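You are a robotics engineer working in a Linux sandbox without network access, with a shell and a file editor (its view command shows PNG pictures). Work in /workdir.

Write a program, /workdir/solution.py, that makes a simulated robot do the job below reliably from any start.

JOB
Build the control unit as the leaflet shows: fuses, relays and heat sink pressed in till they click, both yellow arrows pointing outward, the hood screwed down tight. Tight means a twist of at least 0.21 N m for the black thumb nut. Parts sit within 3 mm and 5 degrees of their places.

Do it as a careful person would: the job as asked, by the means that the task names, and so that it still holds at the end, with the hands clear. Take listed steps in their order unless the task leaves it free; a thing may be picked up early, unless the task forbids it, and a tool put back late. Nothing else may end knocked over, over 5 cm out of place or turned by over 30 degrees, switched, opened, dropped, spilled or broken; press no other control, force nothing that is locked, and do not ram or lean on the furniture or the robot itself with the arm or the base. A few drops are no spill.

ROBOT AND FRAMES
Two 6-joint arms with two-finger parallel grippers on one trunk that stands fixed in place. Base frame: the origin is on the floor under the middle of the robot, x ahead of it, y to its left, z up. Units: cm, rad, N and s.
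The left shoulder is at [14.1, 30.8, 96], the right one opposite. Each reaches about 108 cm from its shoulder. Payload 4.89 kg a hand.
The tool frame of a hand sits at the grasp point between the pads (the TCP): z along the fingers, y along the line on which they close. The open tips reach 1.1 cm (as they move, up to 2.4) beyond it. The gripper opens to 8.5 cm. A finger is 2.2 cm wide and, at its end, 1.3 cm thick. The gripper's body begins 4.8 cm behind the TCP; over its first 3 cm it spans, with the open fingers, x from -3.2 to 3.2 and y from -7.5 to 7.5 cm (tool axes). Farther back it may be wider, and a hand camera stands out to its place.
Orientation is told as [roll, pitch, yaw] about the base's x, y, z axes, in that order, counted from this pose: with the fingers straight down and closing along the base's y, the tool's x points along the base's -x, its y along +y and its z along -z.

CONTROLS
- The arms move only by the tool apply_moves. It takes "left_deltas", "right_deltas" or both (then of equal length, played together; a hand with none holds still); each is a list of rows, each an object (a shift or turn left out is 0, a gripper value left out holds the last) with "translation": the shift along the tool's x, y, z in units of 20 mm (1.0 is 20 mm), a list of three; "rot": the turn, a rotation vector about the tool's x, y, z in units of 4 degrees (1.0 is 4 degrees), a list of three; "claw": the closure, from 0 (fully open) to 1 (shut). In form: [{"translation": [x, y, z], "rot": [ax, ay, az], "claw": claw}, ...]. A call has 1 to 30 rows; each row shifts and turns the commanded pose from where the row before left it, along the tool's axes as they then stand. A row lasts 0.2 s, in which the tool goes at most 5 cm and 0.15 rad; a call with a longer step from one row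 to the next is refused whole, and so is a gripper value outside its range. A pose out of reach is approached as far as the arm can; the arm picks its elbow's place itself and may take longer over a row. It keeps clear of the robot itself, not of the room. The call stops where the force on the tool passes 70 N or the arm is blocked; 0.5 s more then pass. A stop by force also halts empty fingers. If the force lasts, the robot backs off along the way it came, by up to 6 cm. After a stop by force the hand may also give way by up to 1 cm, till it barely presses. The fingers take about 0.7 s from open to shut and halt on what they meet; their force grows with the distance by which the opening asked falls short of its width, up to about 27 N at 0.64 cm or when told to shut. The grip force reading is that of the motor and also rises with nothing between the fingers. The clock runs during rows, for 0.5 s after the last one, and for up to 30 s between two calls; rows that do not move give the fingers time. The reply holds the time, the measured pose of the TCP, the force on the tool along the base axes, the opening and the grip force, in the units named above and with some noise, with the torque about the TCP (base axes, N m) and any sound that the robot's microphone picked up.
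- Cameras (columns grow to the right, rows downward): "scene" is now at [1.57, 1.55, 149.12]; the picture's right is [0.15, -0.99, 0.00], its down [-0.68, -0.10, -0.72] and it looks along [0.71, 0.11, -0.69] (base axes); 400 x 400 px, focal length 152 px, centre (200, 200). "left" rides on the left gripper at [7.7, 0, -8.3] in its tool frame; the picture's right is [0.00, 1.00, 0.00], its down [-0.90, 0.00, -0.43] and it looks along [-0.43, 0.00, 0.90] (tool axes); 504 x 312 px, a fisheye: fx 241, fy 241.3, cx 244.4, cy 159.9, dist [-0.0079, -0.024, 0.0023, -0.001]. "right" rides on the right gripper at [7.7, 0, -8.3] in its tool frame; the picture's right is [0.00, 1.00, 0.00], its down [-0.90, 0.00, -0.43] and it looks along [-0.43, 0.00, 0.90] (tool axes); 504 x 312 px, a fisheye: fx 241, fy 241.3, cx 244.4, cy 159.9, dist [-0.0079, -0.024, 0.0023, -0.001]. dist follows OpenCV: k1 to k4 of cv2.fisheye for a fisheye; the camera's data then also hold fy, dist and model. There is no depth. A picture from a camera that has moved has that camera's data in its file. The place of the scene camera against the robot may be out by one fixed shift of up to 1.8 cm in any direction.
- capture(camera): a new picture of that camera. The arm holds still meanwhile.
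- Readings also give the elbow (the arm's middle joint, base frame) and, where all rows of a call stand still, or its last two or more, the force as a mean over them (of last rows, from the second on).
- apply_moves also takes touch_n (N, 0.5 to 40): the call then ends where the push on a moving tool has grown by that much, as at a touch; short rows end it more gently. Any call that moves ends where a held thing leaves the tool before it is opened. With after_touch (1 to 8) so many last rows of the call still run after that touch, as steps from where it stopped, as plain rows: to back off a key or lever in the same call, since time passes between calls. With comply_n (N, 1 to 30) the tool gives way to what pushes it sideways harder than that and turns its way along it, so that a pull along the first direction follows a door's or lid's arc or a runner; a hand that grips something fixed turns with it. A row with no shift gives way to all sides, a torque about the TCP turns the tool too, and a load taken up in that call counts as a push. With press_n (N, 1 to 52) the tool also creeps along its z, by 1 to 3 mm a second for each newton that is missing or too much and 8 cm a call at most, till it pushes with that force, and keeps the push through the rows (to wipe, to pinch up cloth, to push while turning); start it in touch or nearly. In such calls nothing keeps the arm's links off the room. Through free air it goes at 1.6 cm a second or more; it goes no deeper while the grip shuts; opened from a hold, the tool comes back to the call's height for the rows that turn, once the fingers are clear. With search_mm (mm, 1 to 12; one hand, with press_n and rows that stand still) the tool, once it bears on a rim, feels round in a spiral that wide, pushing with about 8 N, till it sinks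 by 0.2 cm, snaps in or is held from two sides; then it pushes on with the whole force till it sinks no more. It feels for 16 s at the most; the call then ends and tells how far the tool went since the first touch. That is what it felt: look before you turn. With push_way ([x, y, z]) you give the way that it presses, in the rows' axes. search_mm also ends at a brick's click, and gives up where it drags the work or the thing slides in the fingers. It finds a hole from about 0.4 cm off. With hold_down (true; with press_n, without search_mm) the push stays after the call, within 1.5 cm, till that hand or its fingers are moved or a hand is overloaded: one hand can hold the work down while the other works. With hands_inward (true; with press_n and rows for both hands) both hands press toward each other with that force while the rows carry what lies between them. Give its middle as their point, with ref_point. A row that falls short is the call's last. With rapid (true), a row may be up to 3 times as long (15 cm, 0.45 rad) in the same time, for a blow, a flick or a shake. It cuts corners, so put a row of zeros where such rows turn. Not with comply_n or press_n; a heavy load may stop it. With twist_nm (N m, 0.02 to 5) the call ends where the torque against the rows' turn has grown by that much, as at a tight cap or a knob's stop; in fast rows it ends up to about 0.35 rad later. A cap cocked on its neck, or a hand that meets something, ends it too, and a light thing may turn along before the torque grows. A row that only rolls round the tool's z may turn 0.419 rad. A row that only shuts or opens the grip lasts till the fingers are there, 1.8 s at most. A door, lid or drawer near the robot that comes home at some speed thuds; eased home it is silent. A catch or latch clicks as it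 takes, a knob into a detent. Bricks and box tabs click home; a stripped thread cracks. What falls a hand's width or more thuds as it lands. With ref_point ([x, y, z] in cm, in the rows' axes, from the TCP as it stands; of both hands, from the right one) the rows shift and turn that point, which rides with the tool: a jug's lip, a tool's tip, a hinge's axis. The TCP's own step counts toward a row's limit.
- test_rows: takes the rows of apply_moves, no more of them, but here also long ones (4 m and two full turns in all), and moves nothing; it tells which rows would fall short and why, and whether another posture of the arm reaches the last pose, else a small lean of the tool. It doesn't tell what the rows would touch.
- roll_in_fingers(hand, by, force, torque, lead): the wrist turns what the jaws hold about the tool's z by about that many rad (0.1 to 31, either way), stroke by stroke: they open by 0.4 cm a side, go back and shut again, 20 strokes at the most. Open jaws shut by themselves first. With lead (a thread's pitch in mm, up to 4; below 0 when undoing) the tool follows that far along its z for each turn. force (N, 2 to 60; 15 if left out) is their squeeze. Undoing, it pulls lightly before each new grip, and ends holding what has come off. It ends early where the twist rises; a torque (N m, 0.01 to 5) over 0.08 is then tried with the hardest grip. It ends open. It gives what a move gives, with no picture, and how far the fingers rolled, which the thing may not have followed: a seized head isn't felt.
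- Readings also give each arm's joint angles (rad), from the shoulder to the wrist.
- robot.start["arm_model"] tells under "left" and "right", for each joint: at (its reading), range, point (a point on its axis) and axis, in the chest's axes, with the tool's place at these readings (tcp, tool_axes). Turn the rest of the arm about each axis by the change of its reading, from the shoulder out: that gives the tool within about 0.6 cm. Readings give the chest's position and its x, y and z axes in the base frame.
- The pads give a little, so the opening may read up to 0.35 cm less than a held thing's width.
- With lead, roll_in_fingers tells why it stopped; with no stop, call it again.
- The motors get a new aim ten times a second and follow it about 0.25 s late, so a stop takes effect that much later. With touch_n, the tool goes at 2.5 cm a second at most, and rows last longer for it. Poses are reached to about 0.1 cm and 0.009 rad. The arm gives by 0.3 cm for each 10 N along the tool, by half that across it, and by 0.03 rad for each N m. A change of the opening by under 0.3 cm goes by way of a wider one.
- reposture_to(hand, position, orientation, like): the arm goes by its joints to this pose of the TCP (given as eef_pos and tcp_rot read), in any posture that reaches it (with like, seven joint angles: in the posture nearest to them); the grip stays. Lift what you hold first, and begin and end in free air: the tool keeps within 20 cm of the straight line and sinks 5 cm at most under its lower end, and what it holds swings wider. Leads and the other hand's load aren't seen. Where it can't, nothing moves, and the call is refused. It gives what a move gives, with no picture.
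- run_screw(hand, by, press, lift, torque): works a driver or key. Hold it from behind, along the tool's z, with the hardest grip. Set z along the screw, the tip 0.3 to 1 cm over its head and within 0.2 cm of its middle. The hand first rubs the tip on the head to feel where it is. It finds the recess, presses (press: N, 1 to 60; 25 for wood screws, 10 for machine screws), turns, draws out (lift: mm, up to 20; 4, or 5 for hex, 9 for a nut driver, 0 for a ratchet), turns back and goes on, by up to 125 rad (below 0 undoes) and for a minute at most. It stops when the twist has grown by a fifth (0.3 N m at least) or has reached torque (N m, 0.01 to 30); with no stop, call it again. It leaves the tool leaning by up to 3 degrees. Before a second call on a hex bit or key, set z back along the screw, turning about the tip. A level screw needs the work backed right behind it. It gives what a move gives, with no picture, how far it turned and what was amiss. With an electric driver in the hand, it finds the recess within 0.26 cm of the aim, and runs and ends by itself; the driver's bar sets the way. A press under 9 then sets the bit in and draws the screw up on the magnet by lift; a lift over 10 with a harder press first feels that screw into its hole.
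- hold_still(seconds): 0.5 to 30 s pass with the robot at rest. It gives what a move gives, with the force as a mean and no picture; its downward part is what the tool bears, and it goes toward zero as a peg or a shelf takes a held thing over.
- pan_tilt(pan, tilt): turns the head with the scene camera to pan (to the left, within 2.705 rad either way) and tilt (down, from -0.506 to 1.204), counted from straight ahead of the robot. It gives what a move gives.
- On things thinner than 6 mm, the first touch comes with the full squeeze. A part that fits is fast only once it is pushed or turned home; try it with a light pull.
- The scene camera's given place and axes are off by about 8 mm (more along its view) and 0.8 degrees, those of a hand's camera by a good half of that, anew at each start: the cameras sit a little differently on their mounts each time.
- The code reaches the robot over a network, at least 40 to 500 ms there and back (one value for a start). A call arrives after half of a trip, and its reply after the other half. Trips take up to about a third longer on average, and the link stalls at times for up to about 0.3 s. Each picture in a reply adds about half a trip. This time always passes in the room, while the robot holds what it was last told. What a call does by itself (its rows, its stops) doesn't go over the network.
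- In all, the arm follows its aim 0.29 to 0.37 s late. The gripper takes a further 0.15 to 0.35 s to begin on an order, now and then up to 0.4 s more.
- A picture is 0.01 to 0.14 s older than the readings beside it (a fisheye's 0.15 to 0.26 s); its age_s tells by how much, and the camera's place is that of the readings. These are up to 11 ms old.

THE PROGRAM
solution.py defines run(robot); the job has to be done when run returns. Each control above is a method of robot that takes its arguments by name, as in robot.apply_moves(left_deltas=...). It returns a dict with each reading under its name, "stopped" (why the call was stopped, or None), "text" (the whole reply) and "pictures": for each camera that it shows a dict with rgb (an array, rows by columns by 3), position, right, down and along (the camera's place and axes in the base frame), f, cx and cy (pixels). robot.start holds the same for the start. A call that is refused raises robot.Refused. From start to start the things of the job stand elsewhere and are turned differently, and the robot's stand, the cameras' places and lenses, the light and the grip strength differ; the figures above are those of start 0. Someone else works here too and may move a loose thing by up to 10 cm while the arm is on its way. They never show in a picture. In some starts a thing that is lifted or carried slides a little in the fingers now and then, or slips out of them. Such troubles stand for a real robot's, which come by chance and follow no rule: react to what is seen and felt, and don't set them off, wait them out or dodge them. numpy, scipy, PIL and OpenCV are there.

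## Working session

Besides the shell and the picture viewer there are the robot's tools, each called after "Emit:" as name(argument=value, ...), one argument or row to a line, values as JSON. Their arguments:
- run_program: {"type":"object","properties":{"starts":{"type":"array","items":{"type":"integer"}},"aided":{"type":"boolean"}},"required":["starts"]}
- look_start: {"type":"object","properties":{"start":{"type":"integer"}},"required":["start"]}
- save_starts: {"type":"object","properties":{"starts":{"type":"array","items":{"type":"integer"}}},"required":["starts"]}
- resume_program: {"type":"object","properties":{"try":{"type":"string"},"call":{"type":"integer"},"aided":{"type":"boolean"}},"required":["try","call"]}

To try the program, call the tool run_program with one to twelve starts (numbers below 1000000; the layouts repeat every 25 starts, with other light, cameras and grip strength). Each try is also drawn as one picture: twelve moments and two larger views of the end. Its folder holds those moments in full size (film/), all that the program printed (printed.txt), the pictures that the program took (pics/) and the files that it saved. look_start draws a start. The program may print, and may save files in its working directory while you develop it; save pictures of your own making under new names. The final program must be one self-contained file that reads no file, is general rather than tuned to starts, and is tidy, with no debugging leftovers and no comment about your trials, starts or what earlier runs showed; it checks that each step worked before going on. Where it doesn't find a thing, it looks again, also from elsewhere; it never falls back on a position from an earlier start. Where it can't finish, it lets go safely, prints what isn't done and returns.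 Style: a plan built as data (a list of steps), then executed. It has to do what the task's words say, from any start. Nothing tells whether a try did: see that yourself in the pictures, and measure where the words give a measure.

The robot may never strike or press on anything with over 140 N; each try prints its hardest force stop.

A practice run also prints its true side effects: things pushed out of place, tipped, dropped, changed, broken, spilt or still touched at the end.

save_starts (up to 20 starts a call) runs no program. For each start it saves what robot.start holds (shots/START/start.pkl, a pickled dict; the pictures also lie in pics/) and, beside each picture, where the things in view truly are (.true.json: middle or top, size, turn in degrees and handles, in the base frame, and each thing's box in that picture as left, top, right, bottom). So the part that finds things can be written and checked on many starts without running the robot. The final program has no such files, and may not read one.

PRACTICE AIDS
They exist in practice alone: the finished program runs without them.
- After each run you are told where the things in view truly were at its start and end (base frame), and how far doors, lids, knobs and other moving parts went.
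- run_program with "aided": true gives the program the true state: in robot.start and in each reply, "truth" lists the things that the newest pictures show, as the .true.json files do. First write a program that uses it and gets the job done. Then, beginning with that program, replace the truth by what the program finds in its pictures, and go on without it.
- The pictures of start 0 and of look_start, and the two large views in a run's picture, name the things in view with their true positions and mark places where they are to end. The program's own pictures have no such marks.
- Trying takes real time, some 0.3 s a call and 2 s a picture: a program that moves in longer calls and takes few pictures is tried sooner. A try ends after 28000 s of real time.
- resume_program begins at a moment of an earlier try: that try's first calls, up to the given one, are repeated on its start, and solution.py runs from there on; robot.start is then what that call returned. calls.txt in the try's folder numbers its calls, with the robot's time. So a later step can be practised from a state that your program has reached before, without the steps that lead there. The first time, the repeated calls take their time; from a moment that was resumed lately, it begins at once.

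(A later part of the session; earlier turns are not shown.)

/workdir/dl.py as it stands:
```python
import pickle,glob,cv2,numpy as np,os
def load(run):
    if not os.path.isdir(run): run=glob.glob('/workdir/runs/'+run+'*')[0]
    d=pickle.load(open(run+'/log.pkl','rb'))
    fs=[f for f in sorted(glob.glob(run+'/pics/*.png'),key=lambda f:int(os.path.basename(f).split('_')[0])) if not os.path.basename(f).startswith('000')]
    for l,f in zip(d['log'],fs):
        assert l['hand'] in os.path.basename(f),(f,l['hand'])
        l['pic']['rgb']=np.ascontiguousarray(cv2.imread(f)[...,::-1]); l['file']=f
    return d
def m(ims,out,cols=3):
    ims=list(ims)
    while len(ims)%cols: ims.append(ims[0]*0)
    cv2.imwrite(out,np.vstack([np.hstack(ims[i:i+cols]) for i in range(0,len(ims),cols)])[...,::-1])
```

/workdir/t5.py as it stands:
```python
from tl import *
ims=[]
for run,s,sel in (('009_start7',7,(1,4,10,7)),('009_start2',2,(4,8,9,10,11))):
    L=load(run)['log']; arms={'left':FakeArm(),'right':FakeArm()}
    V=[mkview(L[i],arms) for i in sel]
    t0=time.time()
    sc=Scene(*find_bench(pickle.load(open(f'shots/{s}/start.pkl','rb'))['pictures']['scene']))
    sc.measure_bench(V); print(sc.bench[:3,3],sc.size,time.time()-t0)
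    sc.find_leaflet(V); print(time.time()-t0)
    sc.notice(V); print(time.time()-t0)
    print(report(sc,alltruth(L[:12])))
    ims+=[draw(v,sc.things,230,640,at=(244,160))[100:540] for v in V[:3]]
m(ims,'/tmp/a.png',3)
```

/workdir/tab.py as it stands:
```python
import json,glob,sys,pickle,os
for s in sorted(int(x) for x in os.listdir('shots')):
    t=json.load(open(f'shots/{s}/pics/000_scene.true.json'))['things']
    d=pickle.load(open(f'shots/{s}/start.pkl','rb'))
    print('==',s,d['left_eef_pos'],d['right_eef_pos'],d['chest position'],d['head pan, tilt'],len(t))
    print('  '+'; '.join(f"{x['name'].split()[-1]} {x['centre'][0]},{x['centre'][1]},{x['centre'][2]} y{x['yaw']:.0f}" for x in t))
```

View /workdir/start0/pics/000_scene.png

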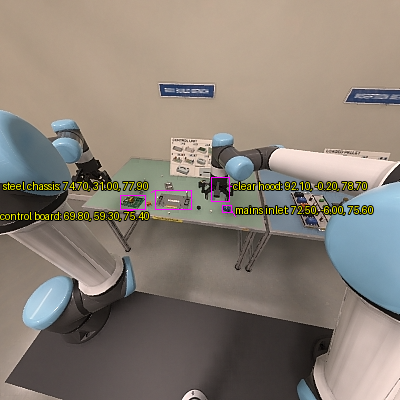

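```bash
cd /workdir && python t5.py && python tab.py | head -80; ls runs
```

```text
[90.816 20.647 74.   ] [118.554  60.536] 0.69388747215271
1.674365758895874
10.821117877960205
**FALSE leaflet [105.6  17.1  74. ] e0.00; chassis 0.8/-0 e1.1; hood 0.8/0 e1.1; board 0.8/1 e1.0; rest 0.6/-1 e1.1; inlet 0.8/-180 e1.0; relay 0.6/0 e0.5; relay 1.0/4 e0.4; fan 0.6/0 e1.0; nut 0.8/0 e1.6; nut 0.6/0 e1.7; fuse 0.8/1 e0.6; fuse 0.8/1 e0.6; spacer 1.3/-0 e0.6; spacer 0.7/-0 e0.4; **MISSED spacer [93.7  8.1 74. ]; **MISSED sink [91.3 52.4 74. ]; **MISSED spacer [99.7 41.5 74. ]
[ 87.452 -23.907  74.   ] [117.449  66.636] 0.7442197799682617
2.272862672805786
13.772311210632324
leaflet 0.5/-0 e0.0; chassis 0.3/-0 e1.7; hood 0.4/0 e0.6; board 0.2/-1 e0.6; rest 0.4/0 e1.9; inlet 0.3/0 e1.1; relay 0.4/0 e1.5; relay 0.3/1 e1.4; fan 0.5/-1 e1.6; nut 0.3/-0 e0.6; nut 0.3/0 e0.5; fuse 0.4/4 e0.6; fuse 0.2/-1 e0.3; sink 1.7/-7 e0.5; spacer 0.3/0 e0.7; spacer 0.3/0 e0.4; spacer 0.3/0 e0.5; **MISSED spacer [ 92.7 -59.3  74. ]
== 0 [51.89, 58.84, 101.59] [56.07, 1.01, 98.61] [0.0, -0.01, 96.01] [0.152, 0.763] 15
  board 69.8,59.3,75.4 y-97; spacer 95.2,61.9,74.6 y132; spacer 63.1,30.8,74.6 y-152; spacer 69.1,4.0,74.6 y-19; fan 94.8,14.2,76.5 y-135; inlet 72.5,-6.0,75.6 y159; hood 92.1,-0.2,78.7 y3; fuse 88.3,38.5,75.3 y-62; fuse 92.6,40.7,75.3 y-62; relay 68.5,46.6,75.2 y-58; relay 86.5,60.1,75.2 y-119; sink 80.0,57.9,75.2 y130; nut 70.6,12.3,74.9 y65; nut 72.5,-13.0,74.9 y-89; chassis 74.7,31.0,77.9 y-90
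== 1 [50.67, 36.12, 103.16] [61.48, -10.38, 101.55] [-0.01, -0.01, 95.98] [0.267, 0.616] 16
  board 71.5,42.7,75.4 y-162; spacer 63.2,19.8,74.6 y-39; spacer 85.5,38.9,74.6 y48; spacer 68.9,-5.2,74.6 y-135; spacer 89.0,28.2,74.6 y-63; fan 90.5,10.6,76.5 y-164; inlet 85.7,-2.9,75.6 y-20; hood 103.7,-11.1,78.7 y60; fuse 92.5,38.0,75.3 y-81; fuse 97.2,38.7,75.3 y-81; relay 99.3,45.5,75.2 y-116; relay 80.9,52.9,75.2 y141; sink 91.8,47.2,75.2 y-4; nut 71.6,-0.6,74.9 y11; nut 76.7,-9.7,74.9 y-107; chassis 74.7,21.0,77.9 y-90
== 2 [63.6, 0.36, 99.21] [51.45, -60.74, 101.6] [-0.01, 0.01, 96.0] [-0.297, 0.791] 16
  board 48.5,-20.5,75.4 y169; spacer 54.6,-8.8,74.6 y32; spacer 92.7,-59.3,74.6 y-5; spacer 89.9,-44.0,74.6 y98; spacer 86.2,-18.6,74.6 y-112; fan 91.5,-29.9,76.5 y60; inlet 87.0,-53.1,75.6 y172; hood 105.5,-43.2,78.7 y-39; fuse 69.5,-16.9,75.3 y-38; fuse 72.4,-13.1,75.3 y-38; relay 73.4,-4.1,75.2 y100; sink 63.5,-22.5,75.2 y76; nut 91.0,-67.4,74.9 y118; nut 98.8,-75.9,74.9 y130; rest 70.9,-15.1,74.6 y-38; chassis 73.3,-38.4,77.9 y-45
== 3 [42.8, 48.47, 103.97] [56.07, 0.38, 102.34] [0.01, -0.02, 96.0] [0.297, 0.798] 14
  board 70.4,64.7,75.4 y-119; spacer 69.1,43.0,74.6 y54; spacer 63.3,46.5,74.6 y45; fan 64.8,-10.0,76.5 y-73; inlet 72.8,-4.7,75.6 y-112; hood 91.2,-6.8,78.7 y-96; fuse 81.4,47.3,75.3 y-106; fuse 86.0,46.0,75.3 y-106; relay 97.1,58.7,75.2 y47; relay 87.8,33.5,75.2 y-169; sink 81.8,56.4,75.2 y-179; nut 69.7,0.4,74.9 y-175; nut 87.5,9.1,74.9 y-162; chassis 74.7,26.0,77.9 y-90
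== 4 [42.09, 52.19, 105.67] [56.06, 0.21, 100.73] [-0.0, -0.01, 96.01] [0.216, 0.773] 14
  board 70.7,56.1,75.4 y57; spacer 64.7,39.4,74.6 y-47; spacer 63.7,6.2,74.6 y-142; fan 86.8,22.7,76.5 y155; inlet 68.1,-8.1,75.6 y-46; hood 89.7,-6.7,78.7 y-51; fuse 86.5,46.5,75.3 y-125; fuse 90.4,43.8,75.3 y-125; relay 87.0,54.1,75.2 y-103; relay 80.3,67.5,75.2 y-172; sink 77.0,73.1,75.2 y12; nut 65.5,-2.2,74.9 y-26; nut 69.4,6.2,74.9 y-78; chassis 74.7,31.0,77.9 y-90
== 5 [61.69, 48.62, 103.22] [64.28, -9.31, 99.57] [0.01, -0.0, 96.01] [0.19, 0.744] 16
  board 73.3,54.6,75.4 y-167; spacer 84.8,20.2,74.6 y87; spacer 89.4,30.4,74.6 y98; spacer 70.2,3.0,74.6 y164; spacer 83.6,47.4,74.6 y-149; fan 70.5,-22.1,76.5 y-46; inlet 90.2,-15.6,75.6 y91; hood 93.9,3.2,78.7 y86; fuse 87.8,41.4,75.3 y-92; fuse 92.6,41.2,75.3 y-92; relay 81.2,40.5,75.2 y-88; relay 66.8,43.3,75.2 y-99; sink 91.4,55.0,75.2 y-2; nut 67.2,-12.8,74.9 y35; nut 74.4,-0.1,74.9 y-78; chassis 74.7,21.0,77.9 y-90
== 6 [43.65, 41.72, 104.81] [56.0, -1.57, 107.28] [-0.01, 0.02, 96.01] [0.157, 0.778] 14
  board 70.1,45.0,75.4 y93; spacer 63.0,24.9,74.6 y130; spacer 63.2,12.1,74.6 y164; fan 86.0,12.5,76.5 y-124; inlet 71.5,-23.3,75.6 y47; hood 88.1,-19.8,78.7 y107; fuse 83.0,40.2,75.3 y-108; fuse 87.6,38.7,75.3 y-108; relay 79.4,52.3,75.2 y2; relay 85.5,20.4,75.2 y-142; sink 73.4,58.8,75.2 y-34; nut 97.0,12.3,74.9 y-90; nut 75.1,-5.6,74.9 y-147; chassis 74.7,21.0,77.9 y-90
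== 7 [60.31, 53.08, 106.83] [62.72, -3.83, 98.2] [-0.01, 0.01, 96.0] [0.166, 0.787] 15
  board 73.9,45.8,75.4 y48; spacer 60.5,37.8,74.6 y14; spacer 93.7,8.1,74.6 y49; spacer 61.7,17.5,74.6 y-36; fan 66.5,-9.9,76.5 y135; inlet 91.7,22.8,75.6 y-56; hood 90.2,-12.3,78.7 y170; fuse 88.7,33.3,75.3 y-109; fuse 93.3,31.7,75.3 y-109; relay 102.2,50.2,75.2 y142; relay 81.1,62.4,75.2 y-89; sink 91.3,52.4,75.2 y112; nut 67.0,-26.8,74.9 y-152; nut 66.3,0.8,74.9 y-127; chassis 74.7,21.0,77.9 y-90
== 8 [41.66, 49.47, 106.54] [47.26, 4.25, 101.36] [0.02, -0.0, 95.98] [0.25, 0.792] 12
  board 75.8,52.1,75.4 y86; spacer 64.4,21.8,74.6 y-102; fan 75.4,-13.2,76.5 y22; inlet 65.3,-10.3,75.6 y141; hood 94.3,-6.8,78.7 y93; fuse 86.9,48.0,75.3 y-97; fuse 91.6,47.4,75.3 y-97; relay 79.5,73.7,75.2 y118; relay 95.6,71.7,75.2 y-171; sink 70.8,63.7,75.2 y130; nut 93.0,25.8,74.9 y-139; nut 73.0,9.5,74.9 y-57
== 9 [58.72, 8.78, 99.19] [58.19, -44.17, 108.33] [0.0, -0.01, 95.99] [-0.394, 0.812] 16
  board 59.5,-14.8,75.4 y130; spacer 72.2,-16.9,74.6 y-103; spacer 72.9,-38.8,74.6 y43; spacer 84.7,-52.2,74.6 y21; fan 100.7,-51.7,76.5 y132; inlet 92.1,-42.3,75.6 y152; hood 110.4,-35.6,78.7 y-38; fuse 87.1,-11.9,75.3 y-41; fuse 90.2,-8.3,75.3 y-41; relay 73.7,-3.3,75.2 y90; relay 50.4,1.0,75.2 y-145; sink 70.7,-7.7,75.2 y-22; nut 81.9,-46.6,74.9 y-117; nut 107.7,-59.2,74.9 y68; chassis 80.4,-31.3,77.9 y-45; rest 88.6,-10.2,74.6 y-41
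== 10 [63.58, 9.9, 100.54] [57.44, -43.95, 103.2] [0.01, 0.0, 95.99] [-0.131, 0.73] 15
  board 56.0,-22.3,75.4 y66; spacer 78.1,-20.1,74.6 y-141; spacer 67.4,-49.0,74.6 y-135; spacer 80.0,-10.9,74.6 y115; fan 89.1,-64.7,76.5 y-16; inlet 94.7,-36.4,75.6 y15; hood 103.8,-52.6,78.7 y45; fuse 65.6,-12.6,75.3 y-46; fuse 69.1,-9.2,75.3 y-46; relay 86.9,-21.7,75.2 y-82; relay 60.4,-2.4,75.2 y133; sink 70.2,2.8,75.2 y76; nut 83.0,-56.4,74.9 y19; chassis 73.3,-38.4,77.9 y-45; rest 67.3,-10.9,74.6 y-46
== 11 [56.0, -2.59, 103.71] [52.52, -42.55, 100.71] [-0.01, 0.0, 96.02] [-0.264, 0.845] 15
  board 49.2,-21.4,75.4 y-42; spacer 54.9,-10.0,74.6 y77; spacer 76.5,-6.7,74.6 y178; fan 107.4,-63.7,76.5 y-90; inlet 93.3,-56.1,75.6 y89; hood 108.3,-41.5,78.7 y134; fuse 74.4,-20.4,75.3 y-44; fuse 77.7,-16.9,75.3 y-44; relay 62.8,-10.5,75.2 y-88; relay 89.1,-21.0,75.2 y-31; sink 61.3,-25.3,75.2 y37; nut 67.2,-46.5,74.9 y27; nut 91.5,-30.9,74.9 y168; chassis 73.3,-38.4,77.9 y-45; rest 76.0,-18.7,74.6 y-44
== 12 [51.37, 51.33, 101.35] [55.94, -3.85, 99.97] [-0.0, 0.01, 95.97] [0.298, 0.731] 15
  board 67.1,48.7,75.4 y-109; spacer 77.0,58.6,74.6 y-81; spacer 76.9,-4.0,74.6 y158; spacer 84.0,28.7,74.6 y123; fan 65.6,4.1,76.5 y-112; inlet 72.2,-12.8,75.6 y-179; hood 92.5,0.2,78.7 y78; fuse 87.0,41.8,75.3 y-93; fuse 91.8,41.5,75.3 y-93; relay 78.2,52.1,75.2 y-164; relay 103.9,40.6,75.2 y48; sink 93.8,50.8,75.2 y151; nut 78.3,1.3,74.9 y21; nut 63.2,26.3,74.9 y-172; chassis 74.7,21.0,77.9 y-90
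== 13 [49.82, 42.05, 99.14] [55.95, -3.4, 99.47] [-0.0, -0.03, 96.0] [0.134, 0.761] 14
  board 72.6,51.4,75.4 y81; spacer 94.3,63.3,74.6 y-119; spacer 81.4,38.1,74.6 y70; fan 66.2,-15.7,76.5 y132; inlet 82.4,5.3,75.6 y120; hood 82.8,-18.4,78.7 y87; fuse 91.5,41.8,75.3 y-95; fuse 96.3,41.4,75.3 y-95; relay 84.1,56.6,75.2 y-33; relay 88.3,65.9,75.2 y-37; sink 91.7,50.4,75.2 y-87; nut 72.9,1.6,74.9 y-172; nut 72.5,-4.2,74.9 y-7; chassis 74.7,21.0,77.9 y-90
== 14 [56.04, -0.73, 100.85] [42.72, -47.64, 105.14] [0.0, -0.0, 96.0] [-0.251, 0.653] 16
  board 69.5,5.0,75.4 y10; spacer 71.3,-49.8,74.6 y-60; spacer 55.4,-23.0,74.6 y26; spacer 88.7,-41.3,74.6 y-117; spacer 72.7,-13.2,74.6 y155; fan 76.2,-56.1,76.5 y-133; inlet 91.0,-67.6,75.6 y124; hood 105.7,-46.4,78.7 y-52; fuse 62.1,-13.0,75.3 y-45; fuse 65.5,-9.5,75.3 y-45; relay 82.2,-15.9,75.2 y142; relay 84.7,-30.5,75.2 y5; sink 77.3,-24.1,75.2 y73; nut 108.9,-67.1,74.9 y49; nut 104.3,-63.6,74.9 y-124; rest 63.7,-11.3,74.6 y-45
== 15 [50.33, 36.32, 105.9] [55.97, -3.36, 101.4] [0.0, -0.01, 95.99] [0.199, 0.648] 14
  board 68.7,44.6,75.4 y-93; spacer 93.4,52.2,74.6 y141; spacer 84.5,52.6,74.6 y-176; fan 72.9,-13.2,76.5 y-134; inlet 73.8,-26.7,75.6 y134; hood 98.7,-7.6,78.7 y-116; fuse 88.9,41.0,75.3 y-90; fuse 93.7,41.0,75.3 y-90; relay 76.6,56.4,75.2 y137; relay 90.3,62.3,75.2 y91; sink 80.7,46.4,75.2 y-179; nut 71.8,-0.9,74.9 y-152; nut 76.8,-2.7,74.9 y-99; chassis 74.7,21.0,77.9 y-90
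== 16 [55.82, -5.02, 104.43] [56.35, -55.97, 107.75] [-0.0, 0.01, 96.01] [-0.34, 0.801] 15
  board 45.7,-18.3,75.4 y108; spacer 74.9,-53.0,74.6 y-170; spacer 61.5,-17.0,74.6 y-69; spacer 82.8,-55.9,74.6 y160; fan 85.4,-67.2,76.5 y-12; inlet 91.5,-65.5,75.6 y48; hood 104.6,-42.9,78.7 y128; fuse 69.7,-11.9,75.3 y-46; fuse 73.1,-8.6,75.3 y-46; relay 62.5,-22.7,75.2 y-9; relay 58.8,1.3,75.2 y14; sink 79.7,-29.8,75.2 y-59; nut 102.9,-67.0,74.9 y138; rest 71.3,-10.3,74.6 y-46; chassis 73.3,-38.4,77.9 y-45
== 17 [41.3, 48.57, 97.8] [55.96, -3.28, 98.85] [-0.01, -0.0, 95.99] [0.119, 0.726] 14
  board 69.6,45.3,75.4 y100; spacer 79.3,64.2,74.6 y-30; spacer 80.3,35.3,74.6 y169; spacer 63.1,29.7,74.6 y107; fan 86.3,16.1,76.5 y72; inlet 64.4,16.5,75.6 y58; hood 78.3,-12.3,78.7 y-93; fuse 88.6,39.2,75.3 y-56; relay 85.4,55.7,75.2 y163; relay 78.7,57.7,75.2 y109; sink 92.6,29.9,75.2 y-89; nut 84.8,10.8,74.9 y23; nut 66.7,-10.7,74.9 y-160; chassis 74.7,21.0,77.9 y-90
== 18 [54.65, 12.46, 106.96] [57.24, -49.4, 107.3] [0.02, -0.0, 96.0] [-0.108, 0.771] 15
  board 64.1,-15.3,75.4 y50; spacer 76.6,-41.8,74.6 y105; spacer 73.4,6.5,74.6 y-113; spacer 62.3,-33.1,74.6 y69; fan 97.6,-19.1,76.5 y102; inlet 101.6,-55.2,75.6 y-121; hood 112.3,-48.8,78.7 y133; fuse 80.0,-10.5,75.3 y-8; fuse 80.7,-5.7,75.3 y-8; relay 90.9,-26.0,75.2 y112; relay 50.2,-17.1,75.2 y-146; sink 57.5,-5.8,75.2 y-148; nut 95.9,-56.1,74.9 y51; nut 90.8,-54.2,74.9 y-127; chassis 80.4,-31.3,77.9 y-45
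== 19 [58.4, 38.74, 101.4] [58.06, -12.2, 103.37] [0.01, -0.01, 95.99] [0.208, 0.733] 15
  board 73.3,40.3,75.4 y7; spacer 78.4,-0.4,74.6 y-121; spacer 85.5,3.4,74.6 y175; spacer 89.3,5.7,74.6 y167; fan 88.5,25.6,76.5 y28; inlet 78.8,-12.2,75.6 y-142; hood 101.2,-8.7,78.7 y21; fuse 90.9,37.8,75.3 y-88; fuse 95.7,38.0,75.3 y-88; relay 98.8,22.1,75.2 y157; sink 86.9,51.9,75.2 y-91; nut 71.5,-16.2,74.9 y-156; nut 79.4,-27.2,74.9 y-34; chassis 74.7,21.0,77.9 y-90; rest 93.2,37.9,74.6 y-88
== 20 [52.47, 43.07, 106.84] [55.2, -9.83, 98.01] [-0.01, 0.0, 95.99] [0.218, 0.614] 14
  board 71.4,54.3,75.4 y-90; spacer 63.6,8.4,74.6 y-100; spacer 78.2,1.4,74.6 y16; spacer 82.9,46.9,74.6 y-131; fan 72.4,-4.3,76.5 y155; inlet 94.5,-0.5,75.6 y-112; hood 90.4,-18.4,78.7 y85; fuse 90.9,41.4,75.3 y-90; fuse 95.7,41.4,75.3 y-90; relay 87.3,50.2,75.2 y-53; relay 88.6,23.2,75.2 y99; sink 79.2,41.1,75.2 y37; nut 63.3,18.1,74.9 y-126; chassis 74.7,21.0,77.9 y-90
== 21 [64.91, 3.66, 98.0] [53.93, -55.57, 106.94] [0.01, -0.01, 96.0] [-0.522, 0.632] 16
  board 53.6,-23.9,75.4 y-134; spacer 86.8,-46.2,74.6 y-176; spacer 89.6,-37.3,74.6 y165; spacer 64.6,-4.1,74.6 y-59; spacer 94.9,-59.3,74.6 y-105; fan 63.8,-44.4,76.5 y-155; inlet 86.3,-57.6,75.6 y-38; hood 109.9,-46.3,78.7 y151; fuse 67.5,-18.8,75.3 y-31; fuse 70.0,-14.7,75.3 y-31; relay 91.4,-23.2,75.2 y39; relay 53.3,-10.9,75.2 y-52; sink 82.9,-29.5,75.2 y-39; nut 101.0,-75.5,74.9 y179; nut 81.0,-55.0,74.9 y93; rest 68.7,-16.8,74.6 y-31
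== 22 [49.72, 55.27, 100.5] [55.91, -4.18, 102.5] [0.0, 0.01, 96.0] [0.269, 0.679] 12
  board 71.7,56.2,75.4 y-17; spacer 65.0,29.6,74.6 y179; fan 71.2,-6.4,76.5 y176; inlet 77.4,-15.5,75.6 y-7; hood 93.0,-12.1,78.7 y99; fuse 87.7,46.7,75.3 y-89; fuse 92.5,46.8,75.3 y-89; relay 76.5,44.0,75.2 y155; sink 85.5,61.3,75.2 y144; nut 72.2,0.3,74.9 y90; nut 74.9,-25.7,74.9 y179; chassis 74.7,21.0,77.9 y-90
== 23 [60.91, 49.72, 108.4] [55.82, -5.2, 101.34] [0.01, 0.01, 96.0] [0.194, 0.822] 12
  board 76.6,50.8,75.4 y3; spacer 70.4,38.4,74.6 y-16; fan 77.3,3.8,76.5 y120; inlet 65.8,-20.9,75.6 y-23; hood 90.9,-7.5,78.7 y-104; fuse 93.9,38.9,75.3 y-64; fuse 98.2,41.0,75.3 y-64; relay 97.4,50.9,75.2 y-51; relay 88.8,12.4,75.2 y71; nut 69.2,-2.2,74.9 y177; nut 60.2,24.1,74.9 y154; chassis 74.7,21.0,77.9 y-90
== 24 [46.27, 39.76, 104.77] [55.52, -7.68, 104.18] [0.0, 0.01, 95.99] [0.23, 0.585] 10
  board 70.4,46.0,75.4 y98; fan 89.1,13.0,76.5 y11; inlet 65.9,-6.3,75.6 y106; hood 87.3,-10.1,78.7 y-83; fuse 84.7,44.1,75.3 y-57; fuse 88.7,46.7,75.3 y-57; relay 71.6,61.4,75.2 y40; sink 84.7,34.9,75.2 y148; nut 68.0,-1.0,74.9 y52; nut 72.5,4.4,74.9 y-80
002_start1
004_start1
005_start1
006_start6
007_start1
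008_start6
009_start2
009_start7
```

View /tmp/a.png

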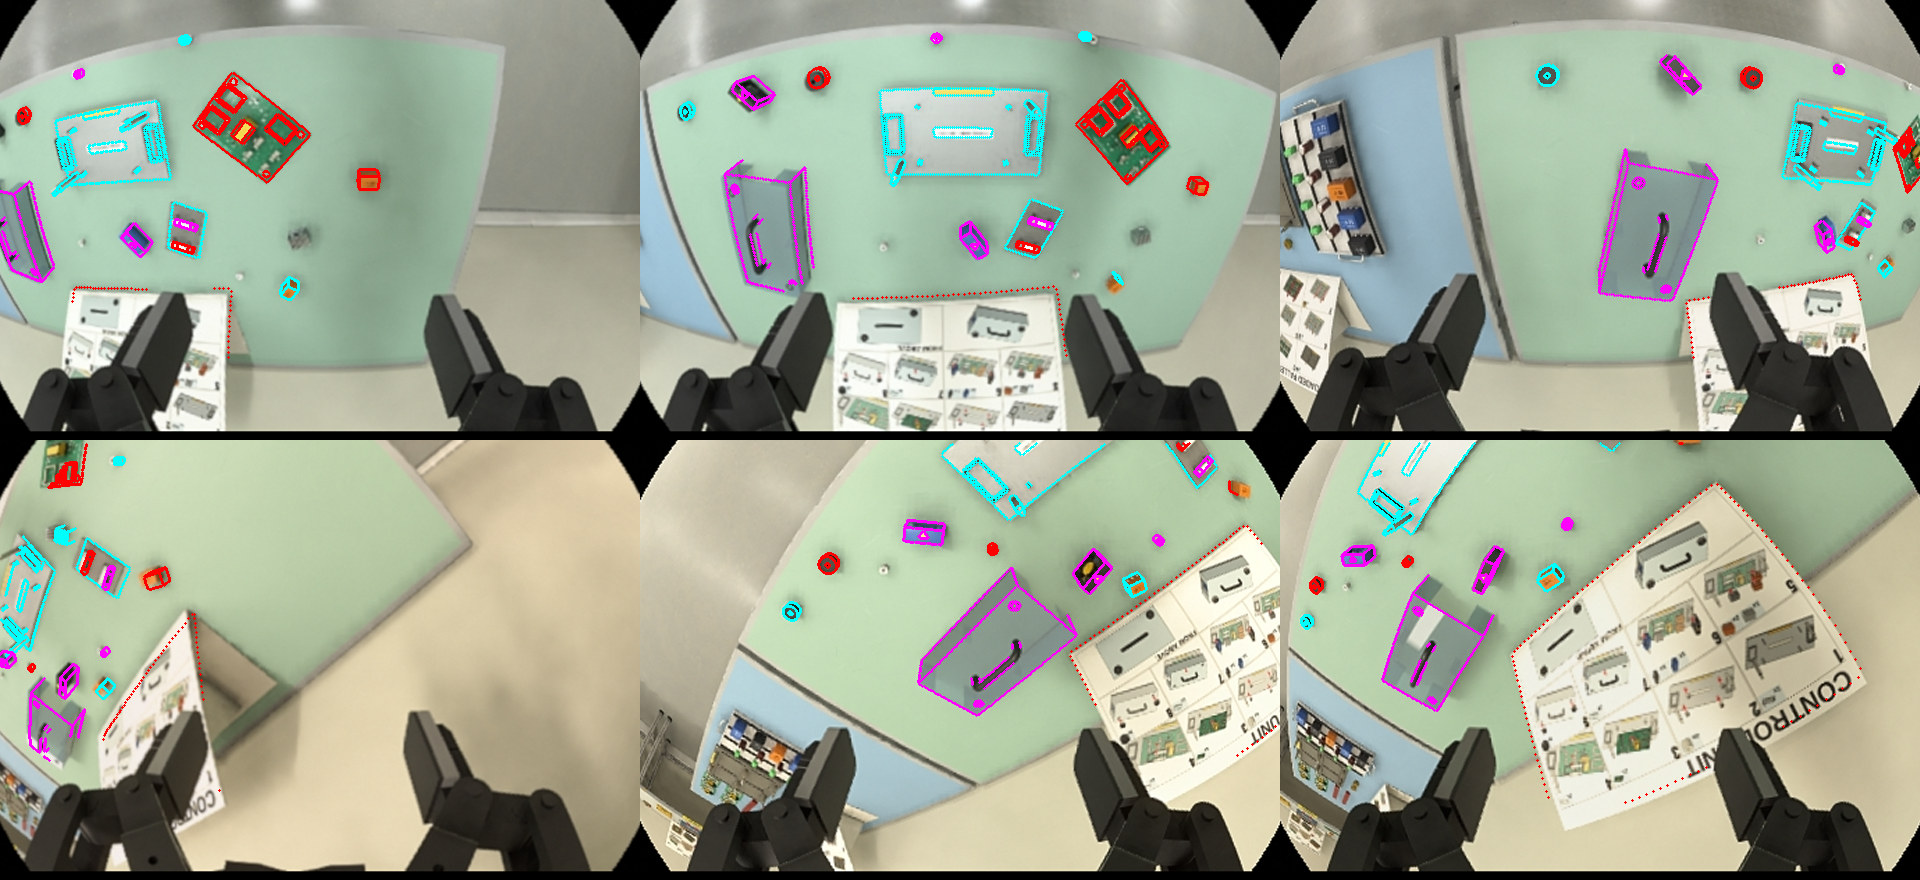

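```bash
cd /workdir && python - <<'E'
import pickle,numpy as np
np.set_printoptions(precision=2,suppress=True)
s=pickle.load(open('shots/0/start.pkl','rb'))
print([k for k in s])
m=s['arm_model']['left']
for k in m: print(k,np.array(m[k]))
print(s['text'][:1500])
E
head -20 runs/009_start7/calls.txt; ls runs/009_start7; python - <<'E'
import sys; sys.path.insert(0,'/workdir')
from dl import *
d=load('009_start7')
print(d['calls'][3]); print(d['log'][14]['truth'][:2])
E
```

```text
['stopped', 'text', 'clock', 'left_eef_pos', 'left_tcp_rot', 'left_wrist_force', 'left_wrist_torque', 'left_gripper_width', 'left_finger_force', 'left_joint angles', 'left_elbow', 'right_eef_pos', 'right_tcp_rot', 'right_wrist_force', 'right_wrist_torque', 'right_gripper_width', 'right_finger_force', 'right_joint angles', 'right_elbow', 'chest position', 'chest axes', 'head pan, tilt', 'pictures', 'arm_model']
at [-0.63 -0.    0.    1.9   1.9   1.57 -0.63]
range [[-2.97  2.97]
 [-1.66  1.95]
 [ 0.    0.  ]
 [ 0.03  2.86]
 [-1.15  4.76]
 [-2.97  2.97]
 [-3.05  3.05]]
point [[ 6.   42.    0.  ]
 [14.12 30.84  0.  ]
 [14.12 30.84  0.  ]
 [ 6.36 41.4  42.5 ]
 [36.34 63.22 29.78]
 [43.81 52.95 29.78]
 [51.9  58.84 19.78]]
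axis [[ 0.    0.   -1.  ]
 [-0.59  0.81  0.  ]
 [ 0.    0.    0.  ]
 [-0.59  0.81  0.  ]
 [ 0.59 -0.81  0.  ]
 [ 0.81  0.59  0.  ]
 [ 0.    0.    1.  ]]
slides [False False False False False False False]
tcp [51.9  58.84  5.58]
tool_axes [[-1.  0.  0.]
 [ 0.  1.  0.]
 [ 0.  0. -1.]]
clock: 0.0
left_eef_pos: [51.89, 58.84, 101.59]
left_tcp_rot: [0.0, 0.0, 0.0]
left_wrist_force: [0.1, -0.4, -0.2]
left_wrist_torque: [-0.02, -0.02, -0.02]
left_gripper_width: 8.53
left_finger_force: 0.0
left_joint angles: [-0.63, -0.002, 0.0, 1.902, 1.901, 1.571, -0.63]
left_elbow: [6.27, 41.36, 138.45]
right_eef_pos: [56.07, 1.01, 98.61]
right_tcp_rot: [0.0, -0.002, 0.0]
right_wrist_force: [0.3, 0.4, -0.3]
right_wrist_torque: [0.02, 0.02, -0.01]
right_gripper_width: 8.51
right_finger_force: 0.1
right_joint angles: [0.504, 0.419, 0.0, 1.464, 1.883, 1.571, 0.504]
right_elbow: [20.95, -33.16, 134.67]
chest position: [0.0, -0.01, 96.01]
chest axes: [[1.0, 0.0, 0.0], [0.0, 1.0, 0.0], [0.0, 0.0, 1.0]]
head pan, tilt: [0.152, 0.763]
1 2.5 s apply_moves
2 7.8 s apply_moves
3 10.2 s apply_moves
4 10.5 s capture
5 13.0 s apply_moves
6 13.3 s capture
7 15.8 s apply_moves
8 16.0 s capture
9 19.6 s apply_moves
10 19.9 s capture
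11 22.4 s apply_moves
12 22.7 s capture
13 25.2 s apply_moves
14 25.5 s capture
15 29.6 s apply_moves
16 32.0 s apply_moves
17 32.3 s capture
18 34.8 s apply_moves
19 35.2 s capture
20 37.7 s apply_moves
calls.txt
film
film.png
log.pkl
pics
printed.txt
solution.py
{'n': 5, 'name': 'apply_moves', 'kw': {'left_deltas': 7}, 'r': {'stopped': None, 'text': "clock: 13.0\nleft_eef_pos: [69.8, 55.01, 111.99]\nleft_tcp_rot: [0.0, -0.101, 0.0]\nleft_wrist_force: [0.1, 0.3, -0.5]\nleft_mean force: [0.84, 0.4, 0.3]\nleft_wrist_torque: [-0.02, 0.0, -0.01]\nleft_gripper_width: 8.52\nleft_finger_force: 0.1\nleft_joint angles: [-0.424, 0.29, 0.0, 1.321, 1.703, 1.529, -0.422]\nleft_elbow: [17.6, 46.54, 136.87]\nright_eef_pos: [47.89, -62.18, 111.95]\nright_tcp_rot: [0.0, 0.0, 0.0]\nright_wrist_force: [0.1, -0.3, 0.1]\nright_mean force: [-0.23, 0.14, -0.08]\nright_wrist_torque: [0.0, -0.05, 0.01]\nright_gripper_width: 8.53\nright_finger_force: 0.0\nright_joint angles: [-0.742, -0.108, 0.0, 1.733, 1.625, 1.571, -0.742]\nright_elbow: [3.11, -38.48, 138.12]\nleft joints allow a turn about the tool's z of: [2.618, -3.491]\nchest position: [-0.01, 0.01, 96.0]\nchest axes: [[1.0, 0.0, 0.0], [0.0, 1.0, 0.0], [0.0, 0.0, 1.0]]\nhead pan, tilt: [0.166, 0.787]", 'clock': 13.0, 'left_eef_pos': [69.8, 55.01, 111.99], 'left_tcp_rot': [0.0, -0.101, 0.0], 'left_wrist_force': [0.1, 0.3, -0.5], 'left_mean force': [0.84, 0.4, 0.3], 'left_wrist_torque': [-0.02, 0.0, -0.01], 'left_gripper_width': 8.52, 'left_finger_force': 0.1, 'left_joint angles': [-0.424, 0.29, 0.0, 1.321, 1.703, 1.529, -0.422], 'left_elbow': [17.6, 46.54, 136.87], 'right_eef_pos': [47.89, -62.18, 111.95], 'right_tcp_rot': [0.0, 0.0, 0.0], 'right_wrist_force': [0.1, -0.3, 0.1], 'right_mean force': [-0.23, 0.14, -0.08], 'right_wrist_torque':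 [0.0, -0.05, 0.01], 'right_gripper_width': 8.53, 'right_finger_force': 0.0, 'right_joint angles': [-0.742, -0.108, 0.0, 1.733, 1.625, 1.571, -0.742], 'right_elbow': [3.11, -38.48, 138.12], "left joints allow a turn about the tool's z of": [2.618, -3.491], 'chest position': [-0.01, 0.01, 96.0], 'chest axes': [[1.0, 0.0, 0.0], [0.0, 1.0, 0.0], [0.0, 0.0, 1.0]], 'head pan, tilt': [0.166, 0.787], 'truth': [{'name': 'control board', 'centre': [73.9, 45.8, 75.4], 'size': [14.0, 10.0, 2.8], 'yaw': 48.0, 'tilt': 0, 'foot_top_z': [74.0, 76.8]}, {'name': 'white spacer', 'centre': [60.5, 37.8, 74.6], 'size': [1.2, 1.2, 1.2], 'yaw': 14.0, 'tilt': 0, 'foot_top_z': [74.0, 75.2]}, {'name': 'white spacer', 'centre': [93.7, 8.1, 74.6], 'size': [1.2, 1.2, 1.2], 'yaw': 49.0, 'tilt': 0, 'foot_top_z': [74.0, 75.2]}, {'name': 'white spacer', 'centre': [61.7, 17.5, 74.6], 'size': [1.2, 1.2, 1.2], 'yaw': -36.0, 'tilt': 0, 'foot_top_z': [74.0, 75.2]}, {'name': 'cooling fan', 'centre': [66.5, -9.9, 76.5], 'size': [1.5, 5.0, 5.0], 'yaw': 135.0, 'tilt': 0, 'foot_top_z': [74.0, 79.0]}, {'name': 'mains inlet', 'centre': [91.7, 22.8, 75.6], 'size': [2.0, 5.0, 3.2], 'yaw': -56.0, 'tilt': 0, 'foot_top_z': [74.0, 77.2]}, {'name': 'clear hood', 'centre': [90.2, -12.3, 78.7], 'size': [22.6, 12.6, 9.4], 'yaw': 170.0, 'tilt': 0, 'foot_top_z': [74.0, 83.4], 'handles': [[90.2, -12.3, 82.6]]}, {'name': 'cartridge fuse', 'centre': [88.7, 33.3, 75.3], 'size': [3.8, 1.0, 1.0], 'yaw': -109.0, 'tilt': 9, 'foot_top_z': [74.7, 75.9]}, {'name': 'cartridge fuse', 'centre': [93.3, 31.7, 75.3], 'size': [3.8, 1.0, 1.0], 'yaw': -109.0, 'tilt': 9, 'foot_top_z': [74.7, 75.9]}, {'name': 'plug-in relay', 'centre': [102.2, 50.2, 75.2], 'size': [2.8, 2.1, 2.5], 'yaw': 142.0, 'tilt': 0, 'foot_top_z': [74.0, 76.5]}, {'name': 'plug-in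 relay', 'centre': [81.1, 62.4, 75.2], 'size': [2.8, 2.1, 2.5], 'yaw': -89.0, 'tilt': 0, 'foot_top_z': [74.0, 76.5]}, {'name': 'heat sink', 'centre': [91.3, 52.4, 75.2], 'size': [3.0, 2.2, 2.5], 'yaw': 112.0, 'tilt': 0, 'foot_top_z': [74.0, 76.5]}, {'name': 'black thumb nut', 'centre': [67.0, -26.8, 74.9], 'size': [2.8, 2.8, 1.9], 'yaw': -152.0, 'tilt': 0, 'foot_top_z': [74.0, 75.9]}, {'name': 'black thumb nut', 'centre': [66.3, 0.8, 74.9], 'size': [2.8, 2.8, 1.9], 'yaw': -127.0, 'tilt': 0, 'foot_top_z': [74.0, 75.9]}, {'name': 'blue power relay', 'centre': [69.0, -66.6, 76.7], 'size': [3.2, 5.0, 3.0], 'yaw': 180.0, 'tilt': 0, 'foot_top_z': [75.2, 78.2]}, {'name': 'black power relay', 'centre': [75.1, -66.6, 76.7], 'size': [3.2, 5.0, 3.0], 'yaw': 180.0, 'tilt': 0, 'foot_top_z': [75.2, 78.2]}]}}
[{'name': 'control board', 'centre': [73.9, 45.8, 75.4], 'size': [14.0, 10.0, 2.8], 'yaw': 48.0, 'tilt': 0, 'foot_top_z': [74.0, 76.8]}, {'name': 'white spacer', 'centre': [60.5, 37.8, 74.6], 'size': [1.2, 1.2, 1.2], 'yaw': 14.0, 'tilt': 0, 'foot_top_z': [74.0, 75.2]}]
```

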